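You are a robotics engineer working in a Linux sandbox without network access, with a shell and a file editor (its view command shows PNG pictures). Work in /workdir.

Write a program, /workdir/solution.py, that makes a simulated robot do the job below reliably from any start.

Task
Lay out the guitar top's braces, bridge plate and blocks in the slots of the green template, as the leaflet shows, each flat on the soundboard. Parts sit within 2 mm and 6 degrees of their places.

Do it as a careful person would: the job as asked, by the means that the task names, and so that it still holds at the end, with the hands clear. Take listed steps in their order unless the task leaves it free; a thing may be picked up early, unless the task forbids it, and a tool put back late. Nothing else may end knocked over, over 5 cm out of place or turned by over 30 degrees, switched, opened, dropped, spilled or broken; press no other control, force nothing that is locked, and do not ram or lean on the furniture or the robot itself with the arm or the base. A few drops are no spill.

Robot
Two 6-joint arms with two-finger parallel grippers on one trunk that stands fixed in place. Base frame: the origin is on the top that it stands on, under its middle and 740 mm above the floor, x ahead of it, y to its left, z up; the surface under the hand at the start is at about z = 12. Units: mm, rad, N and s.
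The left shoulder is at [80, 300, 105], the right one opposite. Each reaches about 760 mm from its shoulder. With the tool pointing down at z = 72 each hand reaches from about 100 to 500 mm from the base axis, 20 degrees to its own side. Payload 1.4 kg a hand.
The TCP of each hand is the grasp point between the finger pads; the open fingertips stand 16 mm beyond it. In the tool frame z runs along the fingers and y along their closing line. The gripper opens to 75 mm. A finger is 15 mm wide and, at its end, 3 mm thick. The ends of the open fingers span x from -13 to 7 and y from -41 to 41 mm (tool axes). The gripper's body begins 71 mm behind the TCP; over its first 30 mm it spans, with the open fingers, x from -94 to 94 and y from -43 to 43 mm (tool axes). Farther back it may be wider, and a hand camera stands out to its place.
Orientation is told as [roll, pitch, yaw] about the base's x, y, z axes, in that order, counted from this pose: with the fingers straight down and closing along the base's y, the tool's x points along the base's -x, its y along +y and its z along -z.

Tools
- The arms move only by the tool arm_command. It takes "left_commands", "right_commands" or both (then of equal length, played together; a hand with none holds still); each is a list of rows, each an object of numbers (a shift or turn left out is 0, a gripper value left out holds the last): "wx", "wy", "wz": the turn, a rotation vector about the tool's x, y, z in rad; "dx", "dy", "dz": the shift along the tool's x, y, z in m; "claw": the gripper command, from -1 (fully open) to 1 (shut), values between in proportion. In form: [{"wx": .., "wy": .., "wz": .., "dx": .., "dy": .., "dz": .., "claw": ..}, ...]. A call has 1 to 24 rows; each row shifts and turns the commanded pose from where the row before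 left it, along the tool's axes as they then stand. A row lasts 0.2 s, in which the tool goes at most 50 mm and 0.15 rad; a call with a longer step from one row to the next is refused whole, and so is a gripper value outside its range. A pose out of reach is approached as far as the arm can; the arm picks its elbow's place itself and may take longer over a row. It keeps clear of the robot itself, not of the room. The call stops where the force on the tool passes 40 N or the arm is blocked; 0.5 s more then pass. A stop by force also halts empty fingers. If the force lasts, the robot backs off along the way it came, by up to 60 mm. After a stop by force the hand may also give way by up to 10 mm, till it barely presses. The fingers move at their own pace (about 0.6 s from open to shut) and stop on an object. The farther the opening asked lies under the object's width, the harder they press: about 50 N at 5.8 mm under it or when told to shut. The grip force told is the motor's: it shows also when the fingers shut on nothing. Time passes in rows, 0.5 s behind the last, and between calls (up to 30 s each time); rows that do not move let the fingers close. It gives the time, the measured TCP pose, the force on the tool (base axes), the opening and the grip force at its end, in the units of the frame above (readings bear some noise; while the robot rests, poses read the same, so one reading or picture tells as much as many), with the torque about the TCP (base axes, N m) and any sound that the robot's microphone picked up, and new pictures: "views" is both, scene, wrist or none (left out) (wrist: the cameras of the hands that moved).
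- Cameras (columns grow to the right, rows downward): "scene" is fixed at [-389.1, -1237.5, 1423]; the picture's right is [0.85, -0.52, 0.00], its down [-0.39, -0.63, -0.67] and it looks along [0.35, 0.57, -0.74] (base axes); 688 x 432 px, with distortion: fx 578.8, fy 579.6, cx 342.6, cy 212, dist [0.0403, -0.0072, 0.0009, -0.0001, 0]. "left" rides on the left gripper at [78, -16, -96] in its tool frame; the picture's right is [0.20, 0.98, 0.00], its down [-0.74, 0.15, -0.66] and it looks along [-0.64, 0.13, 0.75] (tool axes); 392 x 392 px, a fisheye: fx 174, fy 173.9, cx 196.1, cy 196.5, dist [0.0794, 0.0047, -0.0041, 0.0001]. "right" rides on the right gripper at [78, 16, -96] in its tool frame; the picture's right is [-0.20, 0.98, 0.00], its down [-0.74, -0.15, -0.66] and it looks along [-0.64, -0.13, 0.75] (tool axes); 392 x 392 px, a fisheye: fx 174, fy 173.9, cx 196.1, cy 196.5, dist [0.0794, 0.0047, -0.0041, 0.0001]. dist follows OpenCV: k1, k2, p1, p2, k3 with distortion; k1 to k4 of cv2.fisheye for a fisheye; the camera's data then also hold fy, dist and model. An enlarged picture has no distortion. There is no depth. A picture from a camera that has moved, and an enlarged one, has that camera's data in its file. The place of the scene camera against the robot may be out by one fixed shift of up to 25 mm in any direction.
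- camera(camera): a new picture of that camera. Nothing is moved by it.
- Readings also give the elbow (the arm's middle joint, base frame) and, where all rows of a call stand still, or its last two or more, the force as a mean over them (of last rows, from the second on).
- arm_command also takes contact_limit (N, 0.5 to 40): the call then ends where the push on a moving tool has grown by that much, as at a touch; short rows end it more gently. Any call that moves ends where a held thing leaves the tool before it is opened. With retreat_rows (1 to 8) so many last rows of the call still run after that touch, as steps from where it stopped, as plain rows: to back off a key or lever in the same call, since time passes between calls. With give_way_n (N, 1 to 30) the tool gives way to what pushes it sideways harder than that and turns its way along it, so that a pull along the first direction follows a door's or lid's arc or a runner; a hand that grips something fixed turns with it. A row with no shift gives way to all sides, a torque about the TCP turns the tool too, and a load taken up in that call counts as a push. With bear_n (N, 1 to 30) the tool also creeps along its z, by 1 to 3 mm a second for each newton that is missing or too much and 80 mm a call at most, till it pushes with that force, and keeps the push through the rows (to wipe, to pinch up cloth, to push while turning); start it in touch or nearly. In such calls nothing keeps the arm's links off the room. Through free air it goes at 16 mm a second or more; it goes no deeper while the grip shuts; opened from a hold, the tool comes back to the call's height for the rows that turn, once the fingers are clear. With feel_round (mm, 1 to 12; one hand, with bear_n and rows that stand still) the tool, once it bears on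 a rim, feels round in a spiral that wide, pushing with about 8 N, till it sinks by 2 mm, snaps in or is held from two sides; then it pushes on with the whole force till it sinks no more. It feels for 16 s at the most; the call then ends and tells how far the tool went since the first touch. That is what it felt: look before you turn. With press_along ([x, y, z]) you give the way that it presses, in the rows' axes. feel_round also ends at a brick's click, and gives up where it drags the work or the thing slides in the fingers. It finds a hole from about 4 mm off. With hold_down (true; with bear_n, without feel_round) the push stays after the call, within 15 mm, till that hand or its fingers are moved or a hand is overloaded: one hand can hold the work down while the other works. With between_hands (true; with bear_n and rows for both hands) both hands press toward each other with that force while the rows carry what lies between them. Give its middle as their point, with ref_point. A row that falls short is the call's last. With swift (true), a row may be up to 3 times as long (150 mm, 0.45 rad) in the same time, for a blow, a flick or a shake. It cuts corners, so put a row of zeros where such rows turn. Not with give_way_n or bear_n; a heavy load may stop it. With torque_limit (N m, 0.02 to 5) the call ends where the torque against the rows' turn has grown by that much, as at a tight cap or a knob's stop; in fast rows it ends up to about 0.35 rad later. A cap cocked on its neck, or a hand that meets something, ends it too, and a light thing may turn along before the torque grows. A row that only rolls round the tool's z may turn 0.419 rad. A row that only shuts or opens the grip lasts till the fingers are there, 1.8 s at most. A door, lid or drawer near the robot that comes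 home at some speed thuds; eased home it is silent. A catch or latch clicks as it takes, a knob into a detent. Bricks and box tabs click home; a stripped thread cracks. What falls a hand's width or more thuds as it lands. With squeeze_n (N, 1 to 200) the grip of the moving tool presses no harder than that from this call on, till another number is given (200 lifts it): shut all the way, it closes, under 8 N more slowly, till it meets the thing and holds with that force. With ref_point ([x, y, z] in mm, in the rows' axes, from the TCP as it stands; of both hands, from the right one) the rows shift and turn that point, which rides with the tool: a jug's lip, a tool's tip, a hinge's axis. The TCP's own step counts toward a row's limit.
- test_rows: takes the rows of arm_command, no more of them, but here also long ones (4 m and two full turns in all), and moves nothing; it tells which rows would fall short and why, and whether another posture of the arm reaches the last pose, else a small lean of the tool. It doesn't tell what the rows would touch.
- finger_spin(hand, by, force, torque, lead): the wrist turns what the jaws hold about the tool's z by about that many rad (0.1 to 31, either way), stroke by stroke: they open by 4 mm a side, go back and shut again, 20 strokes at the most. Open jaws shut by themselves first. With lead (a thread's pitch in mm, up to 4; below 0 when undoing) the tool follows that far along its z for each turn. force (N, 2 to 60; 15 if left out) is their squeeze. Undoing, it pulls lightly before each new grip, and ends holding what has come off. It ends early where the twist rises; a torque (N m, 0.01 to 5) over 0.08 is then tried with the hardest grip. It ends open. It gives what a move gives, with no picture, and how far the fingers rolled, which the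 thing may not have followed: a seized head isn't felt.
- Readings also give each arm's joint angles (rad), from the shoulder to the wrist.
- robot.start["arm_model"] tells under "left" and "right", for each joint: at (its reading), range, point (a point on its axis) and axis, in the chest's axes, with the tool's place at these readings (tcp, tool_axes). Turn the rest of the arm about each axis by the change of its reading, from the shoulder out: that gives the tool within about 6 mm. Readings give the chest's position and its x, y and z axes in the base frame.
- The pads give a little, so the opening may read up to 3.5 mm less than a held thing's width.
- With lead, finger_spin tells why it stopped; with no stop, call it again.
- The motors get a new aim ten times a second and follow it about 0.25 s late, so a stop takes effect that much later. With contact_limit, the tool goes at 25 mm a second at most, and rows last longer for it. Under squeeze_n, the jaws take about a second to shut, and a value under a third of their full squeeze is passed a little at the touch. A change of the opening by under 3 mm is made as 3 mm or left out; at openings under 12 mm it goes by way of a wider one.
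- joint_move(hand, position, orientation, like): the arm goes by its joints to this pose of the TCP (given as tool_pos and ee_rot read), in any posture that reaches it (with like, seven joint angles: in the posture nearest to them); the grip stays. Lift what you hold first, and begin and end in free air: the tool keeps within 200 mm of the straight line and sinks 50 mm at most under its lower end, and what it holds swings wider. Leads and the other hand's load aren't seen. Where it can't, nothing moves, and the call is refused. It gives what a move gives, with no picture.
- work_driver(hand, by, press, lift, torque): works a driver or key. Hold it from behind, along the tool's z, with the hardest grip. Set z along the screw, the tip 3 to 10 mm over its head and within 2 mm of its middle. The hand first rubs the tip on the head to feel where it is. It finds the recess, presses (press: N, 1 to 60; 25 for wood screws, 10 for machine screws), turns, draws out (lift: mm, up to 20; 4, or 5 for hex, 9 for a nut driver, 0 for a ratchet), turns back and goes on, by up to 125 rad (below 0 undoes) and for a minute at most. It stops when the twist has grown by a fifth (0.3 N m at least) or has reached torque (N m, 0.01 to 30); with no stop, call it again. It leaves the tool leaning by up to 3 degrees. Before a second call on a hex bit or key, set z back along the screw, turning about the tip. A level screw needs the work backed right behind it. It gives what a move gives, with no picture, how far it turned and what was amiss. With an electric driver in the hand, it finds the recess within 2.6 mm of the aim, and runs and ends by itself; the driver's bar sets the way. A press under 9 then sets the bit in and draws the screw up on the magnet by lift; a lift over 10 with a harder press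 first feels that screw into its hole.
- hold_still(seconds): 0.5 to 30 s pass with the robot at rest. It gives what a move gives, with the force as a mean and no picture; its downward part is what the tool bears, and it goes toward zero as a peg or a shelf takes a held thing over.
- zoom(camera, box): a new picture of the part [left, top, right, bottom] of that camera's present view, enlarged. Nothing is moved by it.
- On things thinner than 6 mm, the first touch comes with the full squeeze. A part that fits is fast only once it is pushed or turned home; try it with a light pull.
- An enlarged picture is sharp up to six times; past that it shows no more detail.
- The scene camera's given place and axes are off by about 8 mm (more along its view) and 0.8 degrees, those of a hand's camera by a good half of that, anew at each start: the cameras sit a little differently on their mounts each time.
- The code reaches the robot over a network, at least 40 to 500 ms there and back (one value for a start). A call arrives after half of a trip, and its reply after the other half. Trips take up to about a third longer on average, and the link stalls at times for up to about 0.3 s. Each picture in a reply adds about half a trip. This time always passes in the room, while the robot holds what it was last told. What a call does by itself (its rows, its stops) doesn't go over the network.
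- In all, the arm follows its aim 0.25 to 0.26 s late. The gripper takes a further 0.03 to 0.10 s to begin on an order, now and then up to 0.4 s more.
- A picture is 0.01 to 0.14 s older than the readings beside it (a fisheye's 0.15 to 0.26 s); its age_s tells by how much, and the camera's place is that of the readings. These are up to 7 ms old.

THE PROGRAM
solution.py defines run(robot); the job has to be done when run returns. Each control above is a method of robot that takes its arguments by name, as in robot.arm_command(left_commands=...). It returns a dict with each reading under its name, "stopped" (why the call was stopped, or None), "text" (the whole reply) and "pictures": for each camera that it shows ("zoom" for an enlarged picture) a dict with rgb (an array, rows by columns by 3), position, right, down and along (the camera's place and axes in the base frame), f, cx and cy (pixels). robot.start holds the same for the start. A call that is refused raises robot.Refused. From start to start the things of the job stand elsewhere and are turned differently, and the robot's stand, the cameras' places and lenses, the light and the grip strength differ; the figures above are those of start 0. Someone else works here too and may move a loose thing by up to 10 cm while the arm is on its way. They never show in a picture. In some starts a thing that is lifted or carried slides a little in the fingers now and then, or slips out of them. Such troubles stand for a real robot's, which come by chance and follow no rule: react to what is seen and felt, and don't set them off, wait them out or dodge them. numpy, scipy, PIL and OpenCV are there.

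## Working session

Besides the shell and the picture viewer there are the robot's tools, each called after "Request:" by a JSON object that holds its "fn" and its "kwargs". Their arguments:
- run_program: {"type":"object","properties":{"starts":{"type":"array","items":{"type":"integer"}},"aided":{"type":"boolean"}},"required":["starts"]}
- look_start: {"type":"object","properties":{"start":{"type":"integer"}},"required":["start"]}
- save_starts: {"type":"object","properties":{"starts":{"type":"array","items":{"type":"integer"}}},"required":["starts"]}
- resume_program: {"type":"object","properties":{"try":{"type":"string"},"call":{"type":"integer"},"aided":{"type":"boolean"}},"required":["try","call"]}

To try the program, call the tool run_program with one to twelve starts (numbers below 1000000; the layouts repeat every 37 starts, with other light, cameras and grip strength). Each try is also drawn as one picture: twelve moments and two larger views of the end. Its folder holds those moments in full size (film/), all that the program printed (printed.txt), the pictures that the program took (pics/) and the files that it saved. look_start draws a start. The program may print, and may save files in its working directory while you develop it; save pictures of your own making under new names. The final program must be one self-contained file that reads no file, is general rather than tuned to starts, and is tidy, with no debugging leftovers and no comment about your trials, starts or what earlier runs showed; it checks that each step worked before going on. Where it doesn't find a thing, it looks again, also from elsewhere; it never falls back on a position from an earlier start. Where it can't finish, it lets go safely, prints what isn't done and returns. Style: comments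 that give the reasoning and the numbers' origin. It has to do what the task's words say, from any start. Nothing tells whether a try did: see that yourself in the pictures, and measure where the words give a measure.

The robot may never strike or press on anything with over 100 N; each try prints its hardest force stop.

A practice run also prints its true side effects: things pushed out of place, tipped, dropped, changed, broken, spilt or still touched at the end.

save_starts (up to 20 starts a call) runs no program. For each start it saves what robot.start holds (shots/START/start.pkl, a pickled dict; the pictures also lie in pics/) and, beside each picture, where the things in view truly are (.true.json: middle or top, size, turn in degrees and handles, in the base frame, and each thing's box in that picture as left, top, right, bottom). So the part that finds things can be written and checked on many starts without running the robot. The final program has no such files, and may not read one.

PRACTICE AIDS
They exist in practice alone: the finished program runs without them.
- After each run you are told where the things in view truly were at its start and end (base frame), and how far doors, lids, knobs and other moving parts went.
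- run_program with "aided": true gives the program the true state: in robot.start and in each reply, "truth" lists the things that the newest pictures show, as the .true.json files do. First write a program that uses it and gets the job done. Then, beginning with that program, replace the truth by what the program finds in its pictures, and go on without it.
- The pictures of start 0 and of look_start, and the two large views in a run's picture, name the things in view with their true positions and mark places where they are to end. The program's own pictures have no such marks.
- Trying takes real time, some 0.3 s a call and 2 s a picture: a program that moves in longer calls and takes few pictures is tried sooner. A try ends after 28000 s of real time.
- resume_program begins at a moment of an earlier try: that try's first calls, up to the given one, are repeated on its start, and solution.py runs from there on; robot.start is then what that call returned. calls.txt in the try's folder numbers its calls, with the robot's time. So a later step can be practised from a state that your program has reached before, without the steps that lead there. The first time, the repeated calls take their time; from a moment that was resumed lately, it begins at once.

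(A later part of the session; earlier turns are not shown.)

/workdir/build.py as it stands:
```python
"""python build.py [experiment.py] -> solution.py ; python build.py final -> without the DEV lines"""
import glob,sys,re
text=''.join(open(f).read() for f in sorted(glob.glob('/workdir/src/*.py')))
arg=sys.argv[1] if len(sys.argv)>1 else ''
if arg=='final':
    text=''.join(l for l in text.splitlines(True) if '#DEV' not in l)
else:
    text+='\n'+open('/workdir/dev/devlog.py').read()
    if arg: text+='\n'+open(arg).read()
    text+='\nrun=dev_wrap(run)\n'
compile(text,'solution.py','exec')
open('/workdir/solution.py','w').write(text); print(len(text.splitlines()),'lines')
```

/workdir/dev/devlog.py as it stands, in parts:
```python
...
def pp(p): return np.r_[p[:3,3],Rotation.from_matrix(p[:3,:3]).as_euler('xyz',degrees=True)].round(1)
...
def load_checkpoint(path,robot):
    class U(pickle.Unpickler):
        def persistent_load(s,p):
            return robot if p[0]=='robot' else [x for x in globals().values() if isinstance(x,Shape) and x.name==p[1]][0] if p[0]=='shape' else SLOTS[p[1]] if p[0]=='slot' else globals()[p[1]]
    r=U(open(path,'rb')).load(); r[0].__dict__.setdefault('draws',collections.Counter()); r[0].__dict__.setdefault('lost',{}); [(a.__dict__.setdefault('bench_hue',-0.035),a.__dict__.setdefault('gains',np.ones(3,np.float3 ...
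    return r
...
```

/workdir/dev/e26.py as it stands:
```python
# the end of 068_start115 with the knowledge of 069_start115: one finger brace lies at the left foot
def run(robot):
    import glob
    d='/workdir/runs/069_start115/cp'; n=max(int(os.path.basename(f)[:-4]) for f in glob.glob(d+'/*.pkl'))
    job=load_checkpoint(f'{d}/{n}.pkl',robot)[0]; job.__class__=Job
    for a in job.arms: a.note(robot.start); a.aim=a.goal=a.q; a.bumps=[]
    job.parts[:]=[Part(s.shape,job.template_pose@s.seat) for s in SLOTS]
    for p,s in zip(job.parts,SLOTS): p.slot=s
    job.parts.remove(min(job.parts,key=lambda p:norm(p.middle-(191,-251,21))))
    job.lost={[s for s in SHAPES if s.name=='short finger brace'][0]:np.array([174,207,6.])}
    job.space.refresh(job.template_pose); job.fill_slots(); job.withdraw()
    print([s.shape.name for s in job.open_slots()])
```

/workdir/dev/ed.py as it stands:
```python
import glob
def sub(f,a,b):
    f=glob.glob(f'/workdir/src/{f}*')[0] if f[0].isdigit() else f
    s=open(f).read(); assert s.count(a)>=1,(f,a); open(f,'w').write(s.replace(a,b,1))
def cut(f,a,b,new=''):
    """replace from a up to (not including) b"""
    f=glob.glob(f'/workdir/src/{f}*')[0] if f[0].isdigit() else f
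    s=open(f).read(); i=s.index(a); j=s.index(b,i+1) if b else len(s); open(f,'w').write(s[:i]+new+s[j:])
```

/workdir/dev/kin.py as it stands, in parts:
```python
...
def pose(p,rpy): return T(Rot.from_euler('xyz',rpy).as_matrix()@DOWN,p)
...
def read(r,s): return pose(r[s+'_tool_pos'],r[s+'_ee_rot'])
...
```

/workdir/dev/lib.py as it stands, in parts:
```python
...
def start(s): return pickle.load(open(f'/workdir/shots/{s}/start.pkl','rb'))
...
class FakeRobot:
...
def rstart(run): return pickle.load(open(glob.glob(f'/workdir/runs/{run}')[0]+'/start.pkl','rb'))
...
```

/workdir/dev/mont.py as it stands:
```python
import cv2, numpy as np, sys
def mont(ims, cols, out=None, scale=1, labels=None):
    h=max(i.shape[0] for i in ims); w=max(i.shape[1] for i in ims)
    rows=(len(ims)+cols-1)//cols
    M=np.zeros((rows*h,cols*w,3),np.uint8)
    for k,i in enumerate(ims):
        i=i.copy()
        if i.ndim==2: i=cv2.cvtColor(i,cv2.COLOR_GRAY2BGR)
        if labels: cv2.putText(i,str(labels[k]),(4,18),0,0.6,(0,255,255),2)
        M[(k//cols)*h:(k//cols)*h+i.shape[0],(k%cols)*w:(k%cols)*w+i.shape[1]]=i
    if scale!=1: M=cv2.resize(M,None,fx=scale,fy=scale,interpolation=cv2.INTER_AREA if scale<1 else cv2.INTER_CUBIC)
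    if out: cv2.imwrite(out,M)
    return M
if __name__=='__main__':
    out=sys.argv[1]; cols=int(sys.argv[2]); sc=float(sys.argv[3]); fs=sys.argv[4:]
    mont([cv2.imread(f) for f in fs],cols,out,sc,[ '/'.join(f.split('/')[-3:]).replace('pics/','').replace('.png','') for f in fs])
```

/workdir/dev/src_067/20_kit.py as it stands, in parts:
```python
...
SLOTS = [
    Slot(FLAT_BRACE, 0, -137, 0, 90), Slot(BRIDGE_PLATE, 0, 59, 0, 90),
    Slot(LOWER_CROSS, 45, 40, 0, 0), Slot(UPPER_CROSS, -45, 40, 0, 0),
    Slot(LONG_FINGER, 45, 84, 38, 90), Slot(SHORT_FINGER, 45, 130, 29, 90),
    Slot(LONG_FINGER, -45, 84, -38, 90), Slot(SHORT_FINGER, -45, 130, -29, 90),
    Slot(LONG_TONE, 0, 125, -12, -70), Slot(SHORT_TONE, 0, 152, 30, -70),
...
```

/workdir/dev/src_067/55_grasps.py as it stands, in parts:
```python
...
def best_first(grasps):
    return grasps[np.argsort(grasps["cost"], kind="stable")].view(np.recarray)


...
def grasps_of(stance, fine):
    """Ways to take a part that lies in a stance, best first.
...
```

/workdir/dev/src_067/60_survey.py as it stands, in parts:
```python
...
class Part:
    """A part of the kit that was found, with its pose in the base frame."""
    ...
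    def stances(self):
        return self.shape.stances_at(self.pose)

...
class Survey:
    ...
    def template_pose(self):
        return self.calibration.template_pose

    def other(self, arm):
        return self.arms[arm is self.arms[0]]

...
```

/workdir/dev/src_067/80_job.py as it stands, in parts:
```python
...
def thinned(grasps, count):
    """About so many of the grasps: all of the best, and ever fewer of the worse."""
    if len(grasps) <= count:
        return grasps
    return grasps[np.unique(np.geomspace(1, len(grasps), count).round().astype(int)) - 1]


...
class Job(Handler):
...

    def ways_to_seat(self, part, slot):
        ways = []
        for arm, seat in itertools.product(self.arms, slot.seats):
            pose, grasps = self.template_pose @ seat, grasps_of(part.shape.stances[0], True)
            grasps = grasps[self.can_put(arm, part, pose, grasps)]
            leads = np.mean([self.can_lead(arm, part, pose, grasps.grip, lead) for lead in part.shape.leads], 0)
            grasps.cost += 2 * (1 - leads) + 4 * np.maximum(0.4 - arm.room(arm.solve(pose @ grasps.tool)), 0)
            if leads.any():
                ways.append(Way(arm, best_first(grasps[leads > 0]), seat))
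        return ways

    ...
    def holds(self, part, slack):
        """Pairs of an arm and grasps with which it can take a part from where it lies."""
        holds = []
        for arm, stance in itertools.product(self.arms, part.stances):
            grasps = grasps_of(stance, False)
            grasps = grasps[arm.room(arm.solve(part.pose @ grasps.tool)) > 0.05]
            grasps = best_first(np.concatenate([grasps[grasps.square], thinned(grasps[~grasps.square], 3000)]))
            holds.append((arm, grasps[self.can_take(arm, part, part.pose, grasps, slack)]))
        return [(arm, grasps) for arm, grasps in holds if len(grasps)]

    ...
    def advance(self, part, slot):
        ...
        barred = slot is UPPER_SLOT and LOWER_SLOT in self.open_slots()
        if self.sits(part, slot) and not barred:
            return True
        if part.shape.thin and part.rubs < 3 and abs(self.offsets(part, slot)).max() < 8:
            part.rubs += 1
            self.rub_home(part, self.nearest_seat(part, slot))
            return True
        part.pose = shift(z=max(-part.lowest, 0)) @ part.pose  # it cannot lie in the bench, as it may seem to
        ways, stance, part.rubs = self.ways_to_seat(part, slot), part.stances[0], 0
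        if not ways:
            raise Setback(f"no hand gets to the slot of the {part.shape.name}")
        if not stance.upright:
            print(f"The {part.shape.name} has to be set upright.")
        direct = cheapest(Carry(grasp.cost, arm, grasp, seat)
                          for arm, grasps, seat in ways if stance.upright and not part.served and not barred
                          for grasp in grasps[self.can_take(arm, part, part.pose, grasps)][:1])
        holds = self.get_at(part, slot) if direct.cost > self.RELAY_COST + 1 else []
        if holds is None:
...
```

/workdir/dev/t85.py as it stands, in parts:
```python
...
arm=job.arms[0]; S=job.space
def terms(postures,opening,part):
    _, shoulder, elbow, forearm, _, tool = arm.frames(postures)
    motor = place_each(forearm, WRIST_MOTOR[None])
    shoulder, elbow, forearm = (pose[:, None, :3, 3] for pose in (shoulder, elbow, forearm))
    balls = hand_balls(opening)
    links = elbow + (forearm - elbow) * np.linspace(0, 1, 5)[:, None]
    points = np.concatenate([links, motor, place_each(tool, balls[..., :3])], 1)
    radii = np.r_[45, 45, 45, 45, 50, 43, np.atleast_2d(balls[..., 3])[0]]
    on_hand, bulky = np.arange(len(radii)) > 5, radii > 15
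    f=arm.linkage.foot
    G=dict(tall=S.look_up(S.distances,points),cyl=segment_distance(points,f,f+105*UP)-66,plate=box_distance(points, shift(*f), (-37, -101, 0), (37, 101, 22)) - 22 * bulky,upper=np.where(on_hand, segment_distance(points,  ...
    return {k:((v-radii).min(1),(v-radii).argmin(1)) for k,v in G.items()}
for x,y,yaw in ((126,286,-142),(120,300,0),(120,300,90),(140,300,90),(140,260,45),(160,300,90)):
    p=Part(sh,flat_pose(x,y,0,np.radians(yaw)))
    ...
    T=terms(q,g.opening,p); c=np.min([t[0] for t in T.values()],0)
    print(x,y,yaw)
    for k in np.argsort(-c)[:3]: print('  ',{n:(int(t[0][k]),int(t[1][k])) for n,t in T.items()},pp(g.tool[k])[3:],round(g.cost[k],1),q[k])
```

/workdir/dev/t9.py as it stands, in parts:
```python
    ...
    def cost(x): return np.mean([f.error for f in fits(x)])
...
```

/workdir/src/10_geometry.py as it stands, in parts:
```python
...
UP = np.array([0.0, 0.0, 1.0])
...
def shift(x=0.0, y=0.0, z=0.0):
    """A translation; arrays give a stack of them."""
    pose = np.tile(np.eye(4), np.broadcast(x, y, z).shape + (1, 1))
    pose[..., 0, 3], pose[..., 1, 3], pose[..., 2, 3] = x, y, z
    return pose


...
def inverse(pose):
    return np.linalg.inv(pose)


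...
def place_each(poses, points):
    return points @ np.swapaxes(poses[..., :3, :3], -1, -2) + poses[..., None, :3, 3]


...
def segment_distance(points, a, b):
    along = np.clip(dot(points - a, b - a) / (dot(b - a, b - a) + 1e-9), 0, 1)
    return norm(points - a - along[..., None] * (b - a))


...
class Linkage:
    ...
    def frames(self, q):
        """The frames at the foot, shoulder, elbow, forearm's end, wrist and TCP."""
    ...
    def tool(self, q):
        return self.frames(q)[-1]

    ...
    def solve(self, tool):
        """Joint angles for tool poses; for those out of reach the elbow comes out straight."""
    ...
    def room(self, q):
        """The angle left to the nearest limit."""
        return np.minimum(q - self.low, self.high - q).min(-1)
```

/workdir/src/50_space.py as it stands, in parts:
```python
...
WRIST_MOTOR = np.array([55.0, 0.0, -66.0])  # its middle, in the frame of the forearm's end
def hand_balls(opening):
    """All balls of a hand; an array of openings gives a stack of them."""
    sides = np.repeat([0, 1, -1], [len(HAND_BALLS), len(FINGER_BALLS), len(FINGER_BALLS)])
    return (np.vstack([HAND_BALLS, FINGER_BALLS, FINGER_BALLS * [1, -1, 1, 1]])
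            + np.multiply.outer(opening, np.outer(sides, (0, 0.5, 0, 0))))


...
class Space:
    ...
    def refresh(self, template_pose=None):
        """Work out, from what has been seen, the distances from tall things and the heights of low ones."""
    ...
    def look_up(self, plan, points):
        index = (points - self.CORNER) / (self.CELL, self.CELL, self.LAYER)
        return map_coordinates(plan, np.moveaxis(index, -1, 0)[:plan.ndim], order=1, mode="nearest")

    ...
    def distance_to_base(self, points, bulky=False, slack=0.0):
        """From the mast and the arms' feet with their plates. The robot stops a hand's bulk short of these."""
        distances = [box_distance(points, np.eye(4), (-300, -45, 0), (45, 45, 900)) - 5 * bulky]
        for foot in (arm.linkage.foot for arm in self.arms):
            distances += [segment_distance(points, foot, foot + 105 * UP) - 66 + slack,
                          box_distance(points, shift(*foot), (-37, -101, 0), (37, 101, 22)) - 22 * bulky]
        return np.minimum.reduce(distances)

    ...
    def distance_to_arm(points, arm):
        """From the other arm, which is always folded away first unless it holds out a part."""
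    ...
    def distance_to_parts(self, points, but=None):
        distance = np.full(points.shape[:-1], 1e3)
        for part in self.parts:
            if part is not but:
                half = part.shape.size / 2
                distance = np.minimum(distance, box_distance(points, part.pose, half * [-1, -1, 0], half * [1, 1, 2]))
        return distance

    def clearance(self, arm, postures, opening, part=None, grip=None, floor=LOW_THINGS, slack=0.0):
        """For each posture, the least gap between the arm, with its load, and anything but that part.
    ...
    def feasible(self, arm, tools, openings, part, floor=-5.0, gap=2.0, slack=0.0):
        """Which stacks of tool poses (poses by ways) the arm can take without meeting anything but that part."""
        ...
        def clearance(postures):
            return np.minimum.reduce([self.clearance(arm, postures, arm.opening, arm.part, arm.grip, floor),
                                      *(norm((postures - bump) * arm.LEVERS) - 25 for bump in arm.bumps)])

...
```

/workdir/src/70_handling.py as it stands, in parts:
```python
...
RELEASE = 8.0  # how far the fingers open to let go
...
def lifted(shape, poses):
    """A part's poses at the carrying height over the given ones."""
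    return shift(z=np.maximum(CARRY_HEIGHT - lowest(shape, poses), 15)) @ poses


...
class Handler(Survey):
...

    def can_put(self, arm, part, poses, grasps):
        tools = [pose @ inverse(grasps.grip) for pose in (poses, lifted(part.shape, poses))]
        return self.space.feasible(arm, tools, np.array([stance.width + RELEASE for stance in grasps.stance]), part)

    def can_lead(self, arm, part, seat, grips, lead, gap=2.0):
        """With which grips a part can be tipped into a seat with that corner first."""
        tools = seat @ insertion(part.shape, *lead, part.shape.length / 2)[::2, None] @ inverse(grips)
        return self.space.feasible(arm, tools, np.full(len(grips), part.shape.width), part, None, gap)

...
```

```bash
cd /workdir/dev && python - <<'E'
s=open('t85.py').read()
s=s.replace("((126,286,-142),(120,300,0),(120,300,90),(140,300,90),(140,260,45),(160,300,90))","((113,287,38),(108,300,90),(120,300,0),(110,340,70))")
s=s.replace("G=dict(tall=S.look_up(S.distances,points),cyl=segment_distance(points,f,f+105*UP)-66,","G=dict(cylf=np.where(bulky,999,segment_distance(points,f,f+105*UP)-40),cylb=np.where(bulky,segment_distance(points,f,f+105*UP)-56,999),").replace("elbow) - 59","elbow) - 47")
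s=s.replace("np.argsort(-c)[:3]:","np.argsort(-c)[:3]:").replace("print(x,y,yaw)","print(x,y,yaw,(c>2).sum(),np.sort(g.cost[c>2])[:3])")
open('t90.py','w').write(s)
E
python t90.py | cut -c1-200
```

```text
[40.  7. 12.] [array([ 60. , 300.1,   0. ]), array([  60. , -299.9,    0. ])] [-3.02 -1.54  0.3  -1.3  -1.54 -2.06] [2.58 2.06 2.81 1.78 1.54 2.06]
113 287 38 0 []
   {'cylf': (6, 22), 'cylb': (13, 14), 'plate': (8, 22), 'upper': (2, 14), 'low': (1, 6)} [ 147.6   -8.5 -174.7] 8.9 [-0.19 -0.02  2.25  1.4   0.17  0.95]
   {'cylf': (9, 22), 'cylb': (16, 14), 'plate': (12, 22), 'upper': (5, 14), 'low': (1, 6)} [ 147.6   -8.5 -174.7] 9.0 [-0.17 -0.01  2.24  1.4   0.18  0.94]
   {'cylf': (9, 22), 'cylb': (12, 18), 'plate': (12, 22), 'upper': (3, 14), 'low': (1, 6)} [ 155.3  -13.7 -173.8] 5.8 [-0.01 -0.07  2.26  1.36  0.1   0.76]
108 300 90 0 []
   {'cylf': (-1, 39), 'cylb': (7, 12), 'plate': (0, 38), 'upper': (-2, 12), 'low': (12, 8)} [-145.4  -21.   -13.9] 9.5 [-0.79  0.1   2.26  1.42 -0.1  -0.94]
   {'cylf': (-3, 40), 'cylb': (8, 12), 'plate': (-1, 38), 'upper': (0, 12), 'low': (10, 8)} [-152.8  -27.2   -3.2] 6.5 [-0.79  0.09  2.26  1.39 -0.06 -0.73]
   {'cylf': (-3, 40), 'cylb': (6, 12), 'plate': (-2, 6), 'upper': (-2, 12), 'low': (10, 8)} [-152.8  -27.2   -3.2] 6.3 [-0.78  0.08  2.27  1.39 -0.05 -0.74]
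120 300 0 0 []
   {'cylf': (23, 22), 'cylb': (13, 18), 'plate': (26, 40), 'upper': (-9, 18), 'low': (2, 8)} [ 144.2  -25.1 -163. ] 9.8 [-0.34  0.25  2.13  1.41  0.22  0.58]
   {'cylf': (19, 40), 'cylb': (3, 19), 'plate': (21, 40), 'upper': (-10, 19), 'low': (-4, 8)} [-154.6  -18.2  151.6] 6.2 [ 0.13  0.03  2.2   1.36 -0.23 -0.61]
   {'cylf': (19, 22), 'cylb': (11, 18), 'plate': (22, 40), 'upper': (-10, 18), 'low': (2, 8)} [ 144.2  -25.1 -163. ] 9.7 [-0.34  0.24  2.15  1.41  0.22  0.58]
110 340 70 7 [5.65 5.72 5.83]
   {'cylf': (21, 22), 'cylb': (10, 18), 'plate': (4, 22), 'upper': (6, 18), 'low': (8, 6)} [ 147.9   -4.2 -177.3] 9.0 [ 0.44 -0.05  2.24  1.37  0.28  0.88]
   {'cylf': (21, 22), 'cylb': (8, 18), 'plate': (3, 22), 'upper': (5, 14), 'low': (13, 6)} [148.   0. 180.] 9.0 [ 0.36 -0.11  2.27  1.37  0.31  0.94]
   {'cylf': (19, 22), 'cylb': (10, 18), 'plate': (2, 22), 'upper': (4, 18), 'low': (9, 6)} [ 155.7   -9.1 -165.9] 5.7 [ 0.7  -0.1   2.24  1.35  0.16  0.77]
```

```bash
cd /workdir && PYTHONPATH=dev python - <<'E'
from ed import *
sub('80','''            grasps = best_first(np.concatenate([grasps[grasps.square], thinned(grasps[~grasps.square], 3000)]))
''','''            if not slack:
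                grasps = best_first(np.concatenate([grasps[grasps.square], thinned(grasps[~grasps.square], 3000)]))
''')
E
python build.py dev/e26.py
```

```text
2733 lines
```

Request:
{"fn": "resume_program", "kwargs": {"try": "068_start115", "call": 1306}}

```text
start 115: the program ran to its end; ended at 2507 s after 83 calls; force stops 0; side effects: none; picture: runs/072_start115/film.png
truly, at the start (base frame, mm): lower cross brace middle [260.0, 55.0, 8.0], turned -13.0 degrees; upper cross brace middle [40.0, -531.0, 8.0], turned 102.0 degrees; transverse bar middle [475.0, 121.0, 8.0], turned 3.0 degrees; flat brace middle [160.0, 154.0, 7.0], turned 12.0 degrees; long tone bar middle [430.0, -649.0, 7.0], turned -99.0 degrees; short tone bar middle [163.0, -464.0, 7.0], turned 115.0 degrees; long finger brace middle [507.0, 254.0, 6.0], turned 115.0 degrees; short finger brace middle [174.0, 207.0, 6.0], turned -130.0 degrees; long finger brace middle [265.0, -690.0, 6.0], turned -145.0 degrees; short finger brace middle [385.0, -453.0, 6.0], turned 51.0 degrees; bridge plate middle [369.0, -547.0, 10.0], turned 0.0 degrees; neck block middle [60.0, 84.0, 29.0], turned 0.0 degrees; end block middle [347.0, 237.0, 33.0], turned -17.0 degrees; pickup cover middle [379.0, 390.0, 12.0], turned -95.0 degrees; maple spacer middle [309.0, 335.0, 5.0], turned -87.0 degrees; pole piece middle [249.0, 325.0, 19.0], turned -90.0 degrees
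truly, at the end (base frame, mm): lower cross brace middle [332.0, -208.0, 23.0], turned -45.0 degrees; upper cross brace middle [275.0, -208.0, 23.0], turned -135.0 degrees; transverse bar middle [304.0, -66.0, 23.0], turned 0.0 degrees; flat brace middle [303.0, -43.0, 18.0], turned 0.0 degrees; long tone bar middle [292.0, -305.0, 22.0], turned -160.0 degrees; short tone bar middle [334.0, -332.0, 22.0], turned -160.0 degrees; short finger brace middle [191.0, -251.0, 21.0], turned 136.0 degrees; long finger brace middle [218.0, -213.0, 21.0], turned -45.0 degrees; short finger brace middle [417.0, -251.0, 21.0], turned -135.0 degrees; neck block middle [304.0, -17.0, 44.0], turned -90.0 degrees; end block middle [304.0, -388.0, 48.0], turned -90.0 degrees; pole piece middle [204.0, 405.0, 19.0], turned -90.0 degrees; pole piece middle [204.0, 365.0, 19.0], turned -90.0 degrees; pole piece middle [204.0, 325.0, 19.0], turned -90.0 degrees; bar magnet middle [197.0, 580.0, 5.0], turned -86.0 degrees; maple spacer middle [309.0, 435.0, 5.0], turned -93.0 degrees
[]
```

```bash
cd /workdir && mkdir -p dev/src_072 && cp src/* dev/src_072/; cd dev; cat > t91.py <<'E'
from lib import *
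import os
def log(*a): pass
runs=[r for r in sorted(glob.glob('/workdir/runs/0[4-6]*_start*')) if os.path.exists(r+'/cp') and os.path.exists(r+'/start.pkl')]
st=rstart('069_start115'); out=[]
for r in runs[int(sys.argv[1])::2]:
    cps=sorted(int(os.path.basename(f)[:-4]) for f in glob.glob(f'{r}/cp/*.pkl'))
    if not cps or cps[0]>260: continue
    try: job=load_checkpoint(f'{r}/cp/{cps[0]}.pkl',FakeRobot(st))[0]; job.__class__=Job
    except Exception as e: continue
    job.space.refresh(job.template_pose); job.parts[:]=[]; n=[]
    for s in SLOTS:
        p=Part(s.shape,job.template_pose@s.seat); n.append(sum(len(w.grasps) for w in job.ways_to_seat(p,s))); job.parts.append(p)
    out.append((min(n),int(np.argmin(n)),os.path.basename(r)))
print(len(out),sorted(out)[:12])
E
(timeout 550 python t91.py 0 & timeout 550 python t91.py 1; wait)
```

```text
22 [(4, 7, '049_start101'), (4, 7, '063_start1038'), (4, 7, '069_start115'), (8, 5, '057_start99'), (8, 5, '067_start25'), (8, 7, '049_start81'), (10, 5, '040_start68'), (10, 5, '057_start94'), (10, 5, '063_start1065'), (10, 5, '063_start1079'), (10, 5, '067_start1008'), (10, 5, '067_start1041')]
22 [(6, 7, '049_start78'), (6, 7, '067_start39'), (8, 7, '057_start89'), (8, 7, '057_start95'), (10, 5, '048_start61'), (10, 5, '049_start105'), (10, 5, '051_start82'), (10, 5, '057_start98'), (10, 5, '063_start1008'), (10, 5, '063_start1062'), (10, 5, '063_start1078'), (12, 5, '047_start46')]
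```

```bash
cd /workdir/dev; cat > t92.py <<'E'
from lib import *
import os
def log(*a): pass
st=rstart('069_start115')
for r in ('049_start101','063_start1038','069_start115','049_start78','067_start39'):
    r='/workdir/runs/'+r; cps=sorted(int(os.path.basename(f)[:-4]) for f in glob.glob(f'{r}/cp/*.pkl'))
    job=load_checkpoint(f'{r}/cp/{cps[0]}.pkl',FakeRobot(st))[0]; job.__class__=Job
    T=job.template_pose.copy(); res=[]
    for dx in (0,-5,-10,-15,-20,-30):
        job.calibration.template_pose=shift(dx)@T
        job.parts[:]=[Part(s.shape,job.template_pose@s.seat) for s in SLOTS[:7]]; s=SLOTS[7]
        p=Part(s.shape,job.template_pose@s.seat); res.append(sum(len(w.grasps) for w in job.ways_to_seat(p,s)))
    print(r[-12:],pp(T)[[0,1,5]],pp(T@s.seat)[:2],res)
    job.calibration.template_pose=T; arm=job.arms[1]; pose=T@s.seat; g=grasps_of(s.shape.stances[0],True); q=arm.solve(pose@inverse(g.grip)); k=arm.room(q)>0.05
    print('   pitch',np.array([pp(x)[4] for x in g.tool[k]]),'room',arm.room(q[k]),'cl',job.space.clearance(arm,q[k],np.full(k.sum(),15.),p,floor=-5).round(),'slack',job.space.clearance(arm,q[k],np.full(k.sum(),15.),p,floor=-5,slack=20).round())
E
python t92.py | cut -c1-260;  grep -h "=====" ../runs/0[3-6]*/log.txt >/dev/null; python - <<'E'
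import glob,re,pickle,numpy as np
E
```

```text
049_start101 [ 340.4 -335.4  -91.2] [ 226.5 -404.6] [4, 4, 4, 2, 2, 0]
   pitch [  0.  -5.   5. -10.  10. -15.  15. -20.  20.  25.  30.  35.] room [0.57 0.51 0.63 0.44 0.68 0.38 0.61 0.31 0.55 0.48 0.42 0.35] cl [ -3.  -3.  -3.  -3.  -8.  -4. -17.  -4. -26. -31. -33. -31.] slack [ -3.  -3.  -3.  -3.  -2.  -4.  -7.  -4. -16. -21. 
63_start1038 [ 296.8 -379.8  -90. ] [ 184.4 -451.3] [4, 4, 4, 2, 2, 2]
   pitch [  0.  -5.   5. -10.  10. -15.  15. -20.  20.  25.  30.  35.] room [0.57 0.5  0.63 0.43 0.67 0.37 0.61 0.3  0.54 0.47 0.41 0.34] cl [ -3.  -3.  -3.  -3.  -9.  -4. -19.  -4. -29. -35. -38. -36.] slack [ -3.  -3.  -3.  -3.  -2.  -4.  -9.  -4. -19. -25. 
069_start115 [ 290.3 -178.9  -89.8] [ 178.2 -250.7] [4, 2, 0, 0, 0, 0]
   pitch [  0.   0.  -5.   5.  -5.   5. -10.  10. -10.  10. -15.  15. -15. -20.  20. -20.  25.  30.  35.] room [0.49 0.4  0.48 0.49 0.42 0.28 0.46 0.49 0.43 0.15 0.44 0.48 0.44 0.41 0.46 0.43 0.44 0.4  0.36] cl [-3. -5. -3. -3. -6. -4. -3. -2. -5. -4. -4. -2. 
/049_start78 [ 290.9 -178.7  -90. ] [ 178.5 -250.1] [6, 2, 0, 0, 0, 0]
   pitch [  0.   0.  -5.   5.  -5.   5. -10.  10. -10.  10. -15.  15. -15. -20.  20. -20.  25.  30.  35.] room [0.49 0.4  0.48 0.49 0.42 0.28 0.46 0.49 0.43 0.16 0.44 0.48 0.44 0.41 0.46 0.44 0.44 0.4  0.36] cl [-3. -4. -3. -3. -5. -3. -3. -2. -4. -4. -4. -2. 
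/067_start39 [ 298.9 -379.6  -90. ] [ 186.5 -451.1] [6, 4, 4, 4, 2, 2]
   pitch [  0.  -5.   5. -10.  10. -15.  15. -20.  20.  25.  30.  35.] room [0.57 0.51 0.64 0.44 0.68 0.37 0.62 0.3  0.55 0.48 0.41 0.35] cl [ -3.  -3.  -3.  -3.  -7.  -4. -17.  -4. -26. -33. -35. -34.] slack [ -3.  -3.  -3.  -3.  -2.  -4.  -7.  -4. -16. -23. 
```

```bash
cd /workdir/dev; cat > t93.py <<'E'
from lib import *
import os
def log(*a): pass
st=rstart('069_start115')
r='/workdir/runs/069_start115'; cps=sorted(int(os.path.basename(f)[:-4]) for f in glob.glob(f'{r}/cp/*.pkl'))
job=load_checkpoint(f'{r}/cp/{cps[0]}.pkl',FakeRobot(st))[0]; job.__class__=Job; S=job.space
T=shift(-10)@job.template_pose; job.calibration.template_pose=T; S.refresh(T)
job.parts[:]=[Part(s.shape,T@s.seat) for s in SLOTS[:7]]; s=SLOTS[7]; p=Part(s.shape,T@s.seat)
def terms(arm,postures,opening,part):
    _, shoulder, elbow, forearm, _, tool = arm.frames(postures)
    motor = place_each(forearm, WRIST_MOTOR[None])
    shoulder, elbow, forearm = (pose[:, None, :3, 3] for pose in (shoulder, elbow, forearm))
    balls = hand_balls(opening)
    links = elbow + (forearm - elbow) * np.linspace(0, 1, 5)[:, None]
    points = np.concatenate([links, motor, place_each(tool, balls[..., :3])], 1)
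    radii = np.r_[45, 45, 45, 45, 50, 43, np.atleast_2d(balls[..., 3])[0]]
    on_hand, bulky = np.arange(len(radii)) > 5, radii > 15
    G=dict(tall=S.look_up(S.distances,points),base=S.distance_to_base(points,bulky),other=S.distance_to_arm(points,job.other(arm)),upper=np.where(on_hand, segment_distance(points, shoulder, elbow) - 59, np.inf),low=np.where(bulky,points[...,2]-S.look_up(S.heights,points),np.inf),parts=S.distance_to_parts(points,part))
    return {k:((v-radii).min(1),(v-radii).argmin(1)) for k,v in G.items()}
g=grasps_of(s.shape.stances[0],True)
for arm in job.arms:
    q=arm.solve(p.pose@inverse(g.grip)); k=arm.room(q)>0.05; TT=terms(arm,q[k],np.full(k.sum(),15.),p); c=np.min([t[0] for t in TT.values()],0)
    print(arm.side,k.sum())
    for i in np.argsort(-c)[:6]: print('  ',{n:(int(t[0][i]),int(t[1][i])) for n,t in TT.items()},pp(g.tool[k][i])[3:],job.can_put(arm,p,p.pose,g[k][[i]]),[int(job.can_lead(arm,p,p.pose,g[k][[i]].grip,l)[0]) for l in p.shape.leads])
E
python t93.py | cut -c1-220
```

```text
left 2
   {'tall': (252, 35), 'base': (-2, 12), 'other': (-56, 16), 'upper': (178, 16), 'low': (50, 17), 'parts': (18, 41)} [180.  30. 180.] [False] [0, 0, 0, 0]
   {'tall': (259, 35), 'base': (-2, 12), 'other': (-63, 5), 'upper': (189, 16), 'low': (44, 17), 'parts': (19, 41)} [180.  35. 180.] [False] [0, 0, 0, 0]
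right 20
   {'tall': (208, 8), 'base': (12, 12), 'other': (292, 18), 'upper': (4, 12), 'low': (69, 8), 'parts': (5, 26)} [180.   0. 180.] [ True] [0, 0, 0, 0]
   {'tall': (198, 5), 'base': (16, 12), 'other': (297, 18), 'upper': (9, 12), 'low': (63, 8), 'parts': (3, 26)} [180.  -5. 180.] [ True] [0, 0, 0, 0]
   {'tall': (184, 5), 'base': (21, 12), 'other': (303, 18), 'upper': (13, 12), 'low': (55, 8), 'parts': (1, 26)} [180. -10. 180.] [False] [0, 1, 0, 1]
   {'tall': (216, 8), 'base': (8, 12), 'other': (287, 18), 'upper': (0, 12), 'low': (71, 14), 'parts': (8, 26)} [180.   5. 180.] [False] [0, 0, 0, 0]
   {'tall': (170, 5), 'base': (23, 19), 'other': (311, 18), 'upper': (13, 19), 'low': (48, 8), 'parts': (0, 26)} [180. -15. 180.] [False] [0, 0, 0, 0]
   {'tall': (157, 5), 'base': (25, 19), 'other': (319, 18), 'upper': (11, 19), 'low': (39, 8), 'parts': (-1, 26)} [180. -20. 180.] [False] [0, 0, 0, 0]
```

```bash
cd /workdir && PYTHONPATH=dev python - <<'E'
from ed import *
sub('70','''    def can_put(self, arm, part, poses, grasps):
        tools = [pose @ inverse(grasps.grip) for pose in (poses, lifted(part.shape, poses))]
        return self.space.feasible(arm, tools, np.array([stance.width + RELEASE for stance in grasps.stance]), part)
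''','''    def can_put(self, arm, part, poses, grasps, slack=0.0):
        tools = [pose @ inverse(grasps.grip) for pose in (poses, lifted(part.shape, poses))]
        openings = np.array([stance.width + RELEASE for stance in grasps.stance])
        return self.space.feasible(arm, tools, openings, part, slack=slack)
''')
sub('70','''lead, gap=2.0):''','''lead, gap=2.0, slack=0.0):''')
sub('70','''part, None, gap)''','''part, None, gap, slack)''')
sub('80','''    def ways_to_seat(self, part, slot):''','''    def ways_to_seat(self, part, slot, slack=0.0):''')
sub('80','''            grasps = grasps[self.can_put(arm, part, pose, grasps)]
            leads = np.mean([self.can_lead(arm, part, pose, grasps.grip, lead) for lead in part.shape.leads], 0)
''','''            grasps = grasps[self.can_put(arm, part, pose, grasps, slack)]
            leads = np.mean([self.can_lead(arm, part, pose, grasps.grip, lead, slack=slack)
                             for lead in part.shape.leads], 0)
''')
sub('80','''        ways, stance, part.rubs = self.ways_to_seat(part, slot), part.stances[0], 0
''','''        ways = self.ways_to_seat(part, slot) or self.ways_to_seat(part, slot, slack=12)
        stance, part.rubs = part.stances[0], 0
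''')
E
cd dev; sed -i 's/job.ways_to_seat(p,s)))$/job.ways_to_seat(p,s) or job.ways_to_seat(p,s,12)))/; /pitch/d; /job.calibration.template_pose=T; arm/d' t92.py; python t92.py | cut -c1-200; cd ..; python build.py
```

```text
049_start101 [ 340.4 -335.4  -91.2] [ 226.5 -404.6] [4, 4, 4, 2, 2, 2]
63_start1038 [ 296.8 -379.8  -90. ] [ 184.4 -451.3] [4, 4, 4, 2, 2, 2]
069_start115 [ 290.3 -178.9  -89.8] [ 178.2 -250.7] [4, 2, 4, 2, 0, 0]
/049_start78 [ 290.9 -178.7  -90. ] [ 178.5 -250.1] [6, 2, 4, 2, 0, 0]
/067_start39 [ 298.9 -379.6  -90. ] [ 186.5 -451.1] [6, 4, 4, 4, 2, 2]
2723 lines
```

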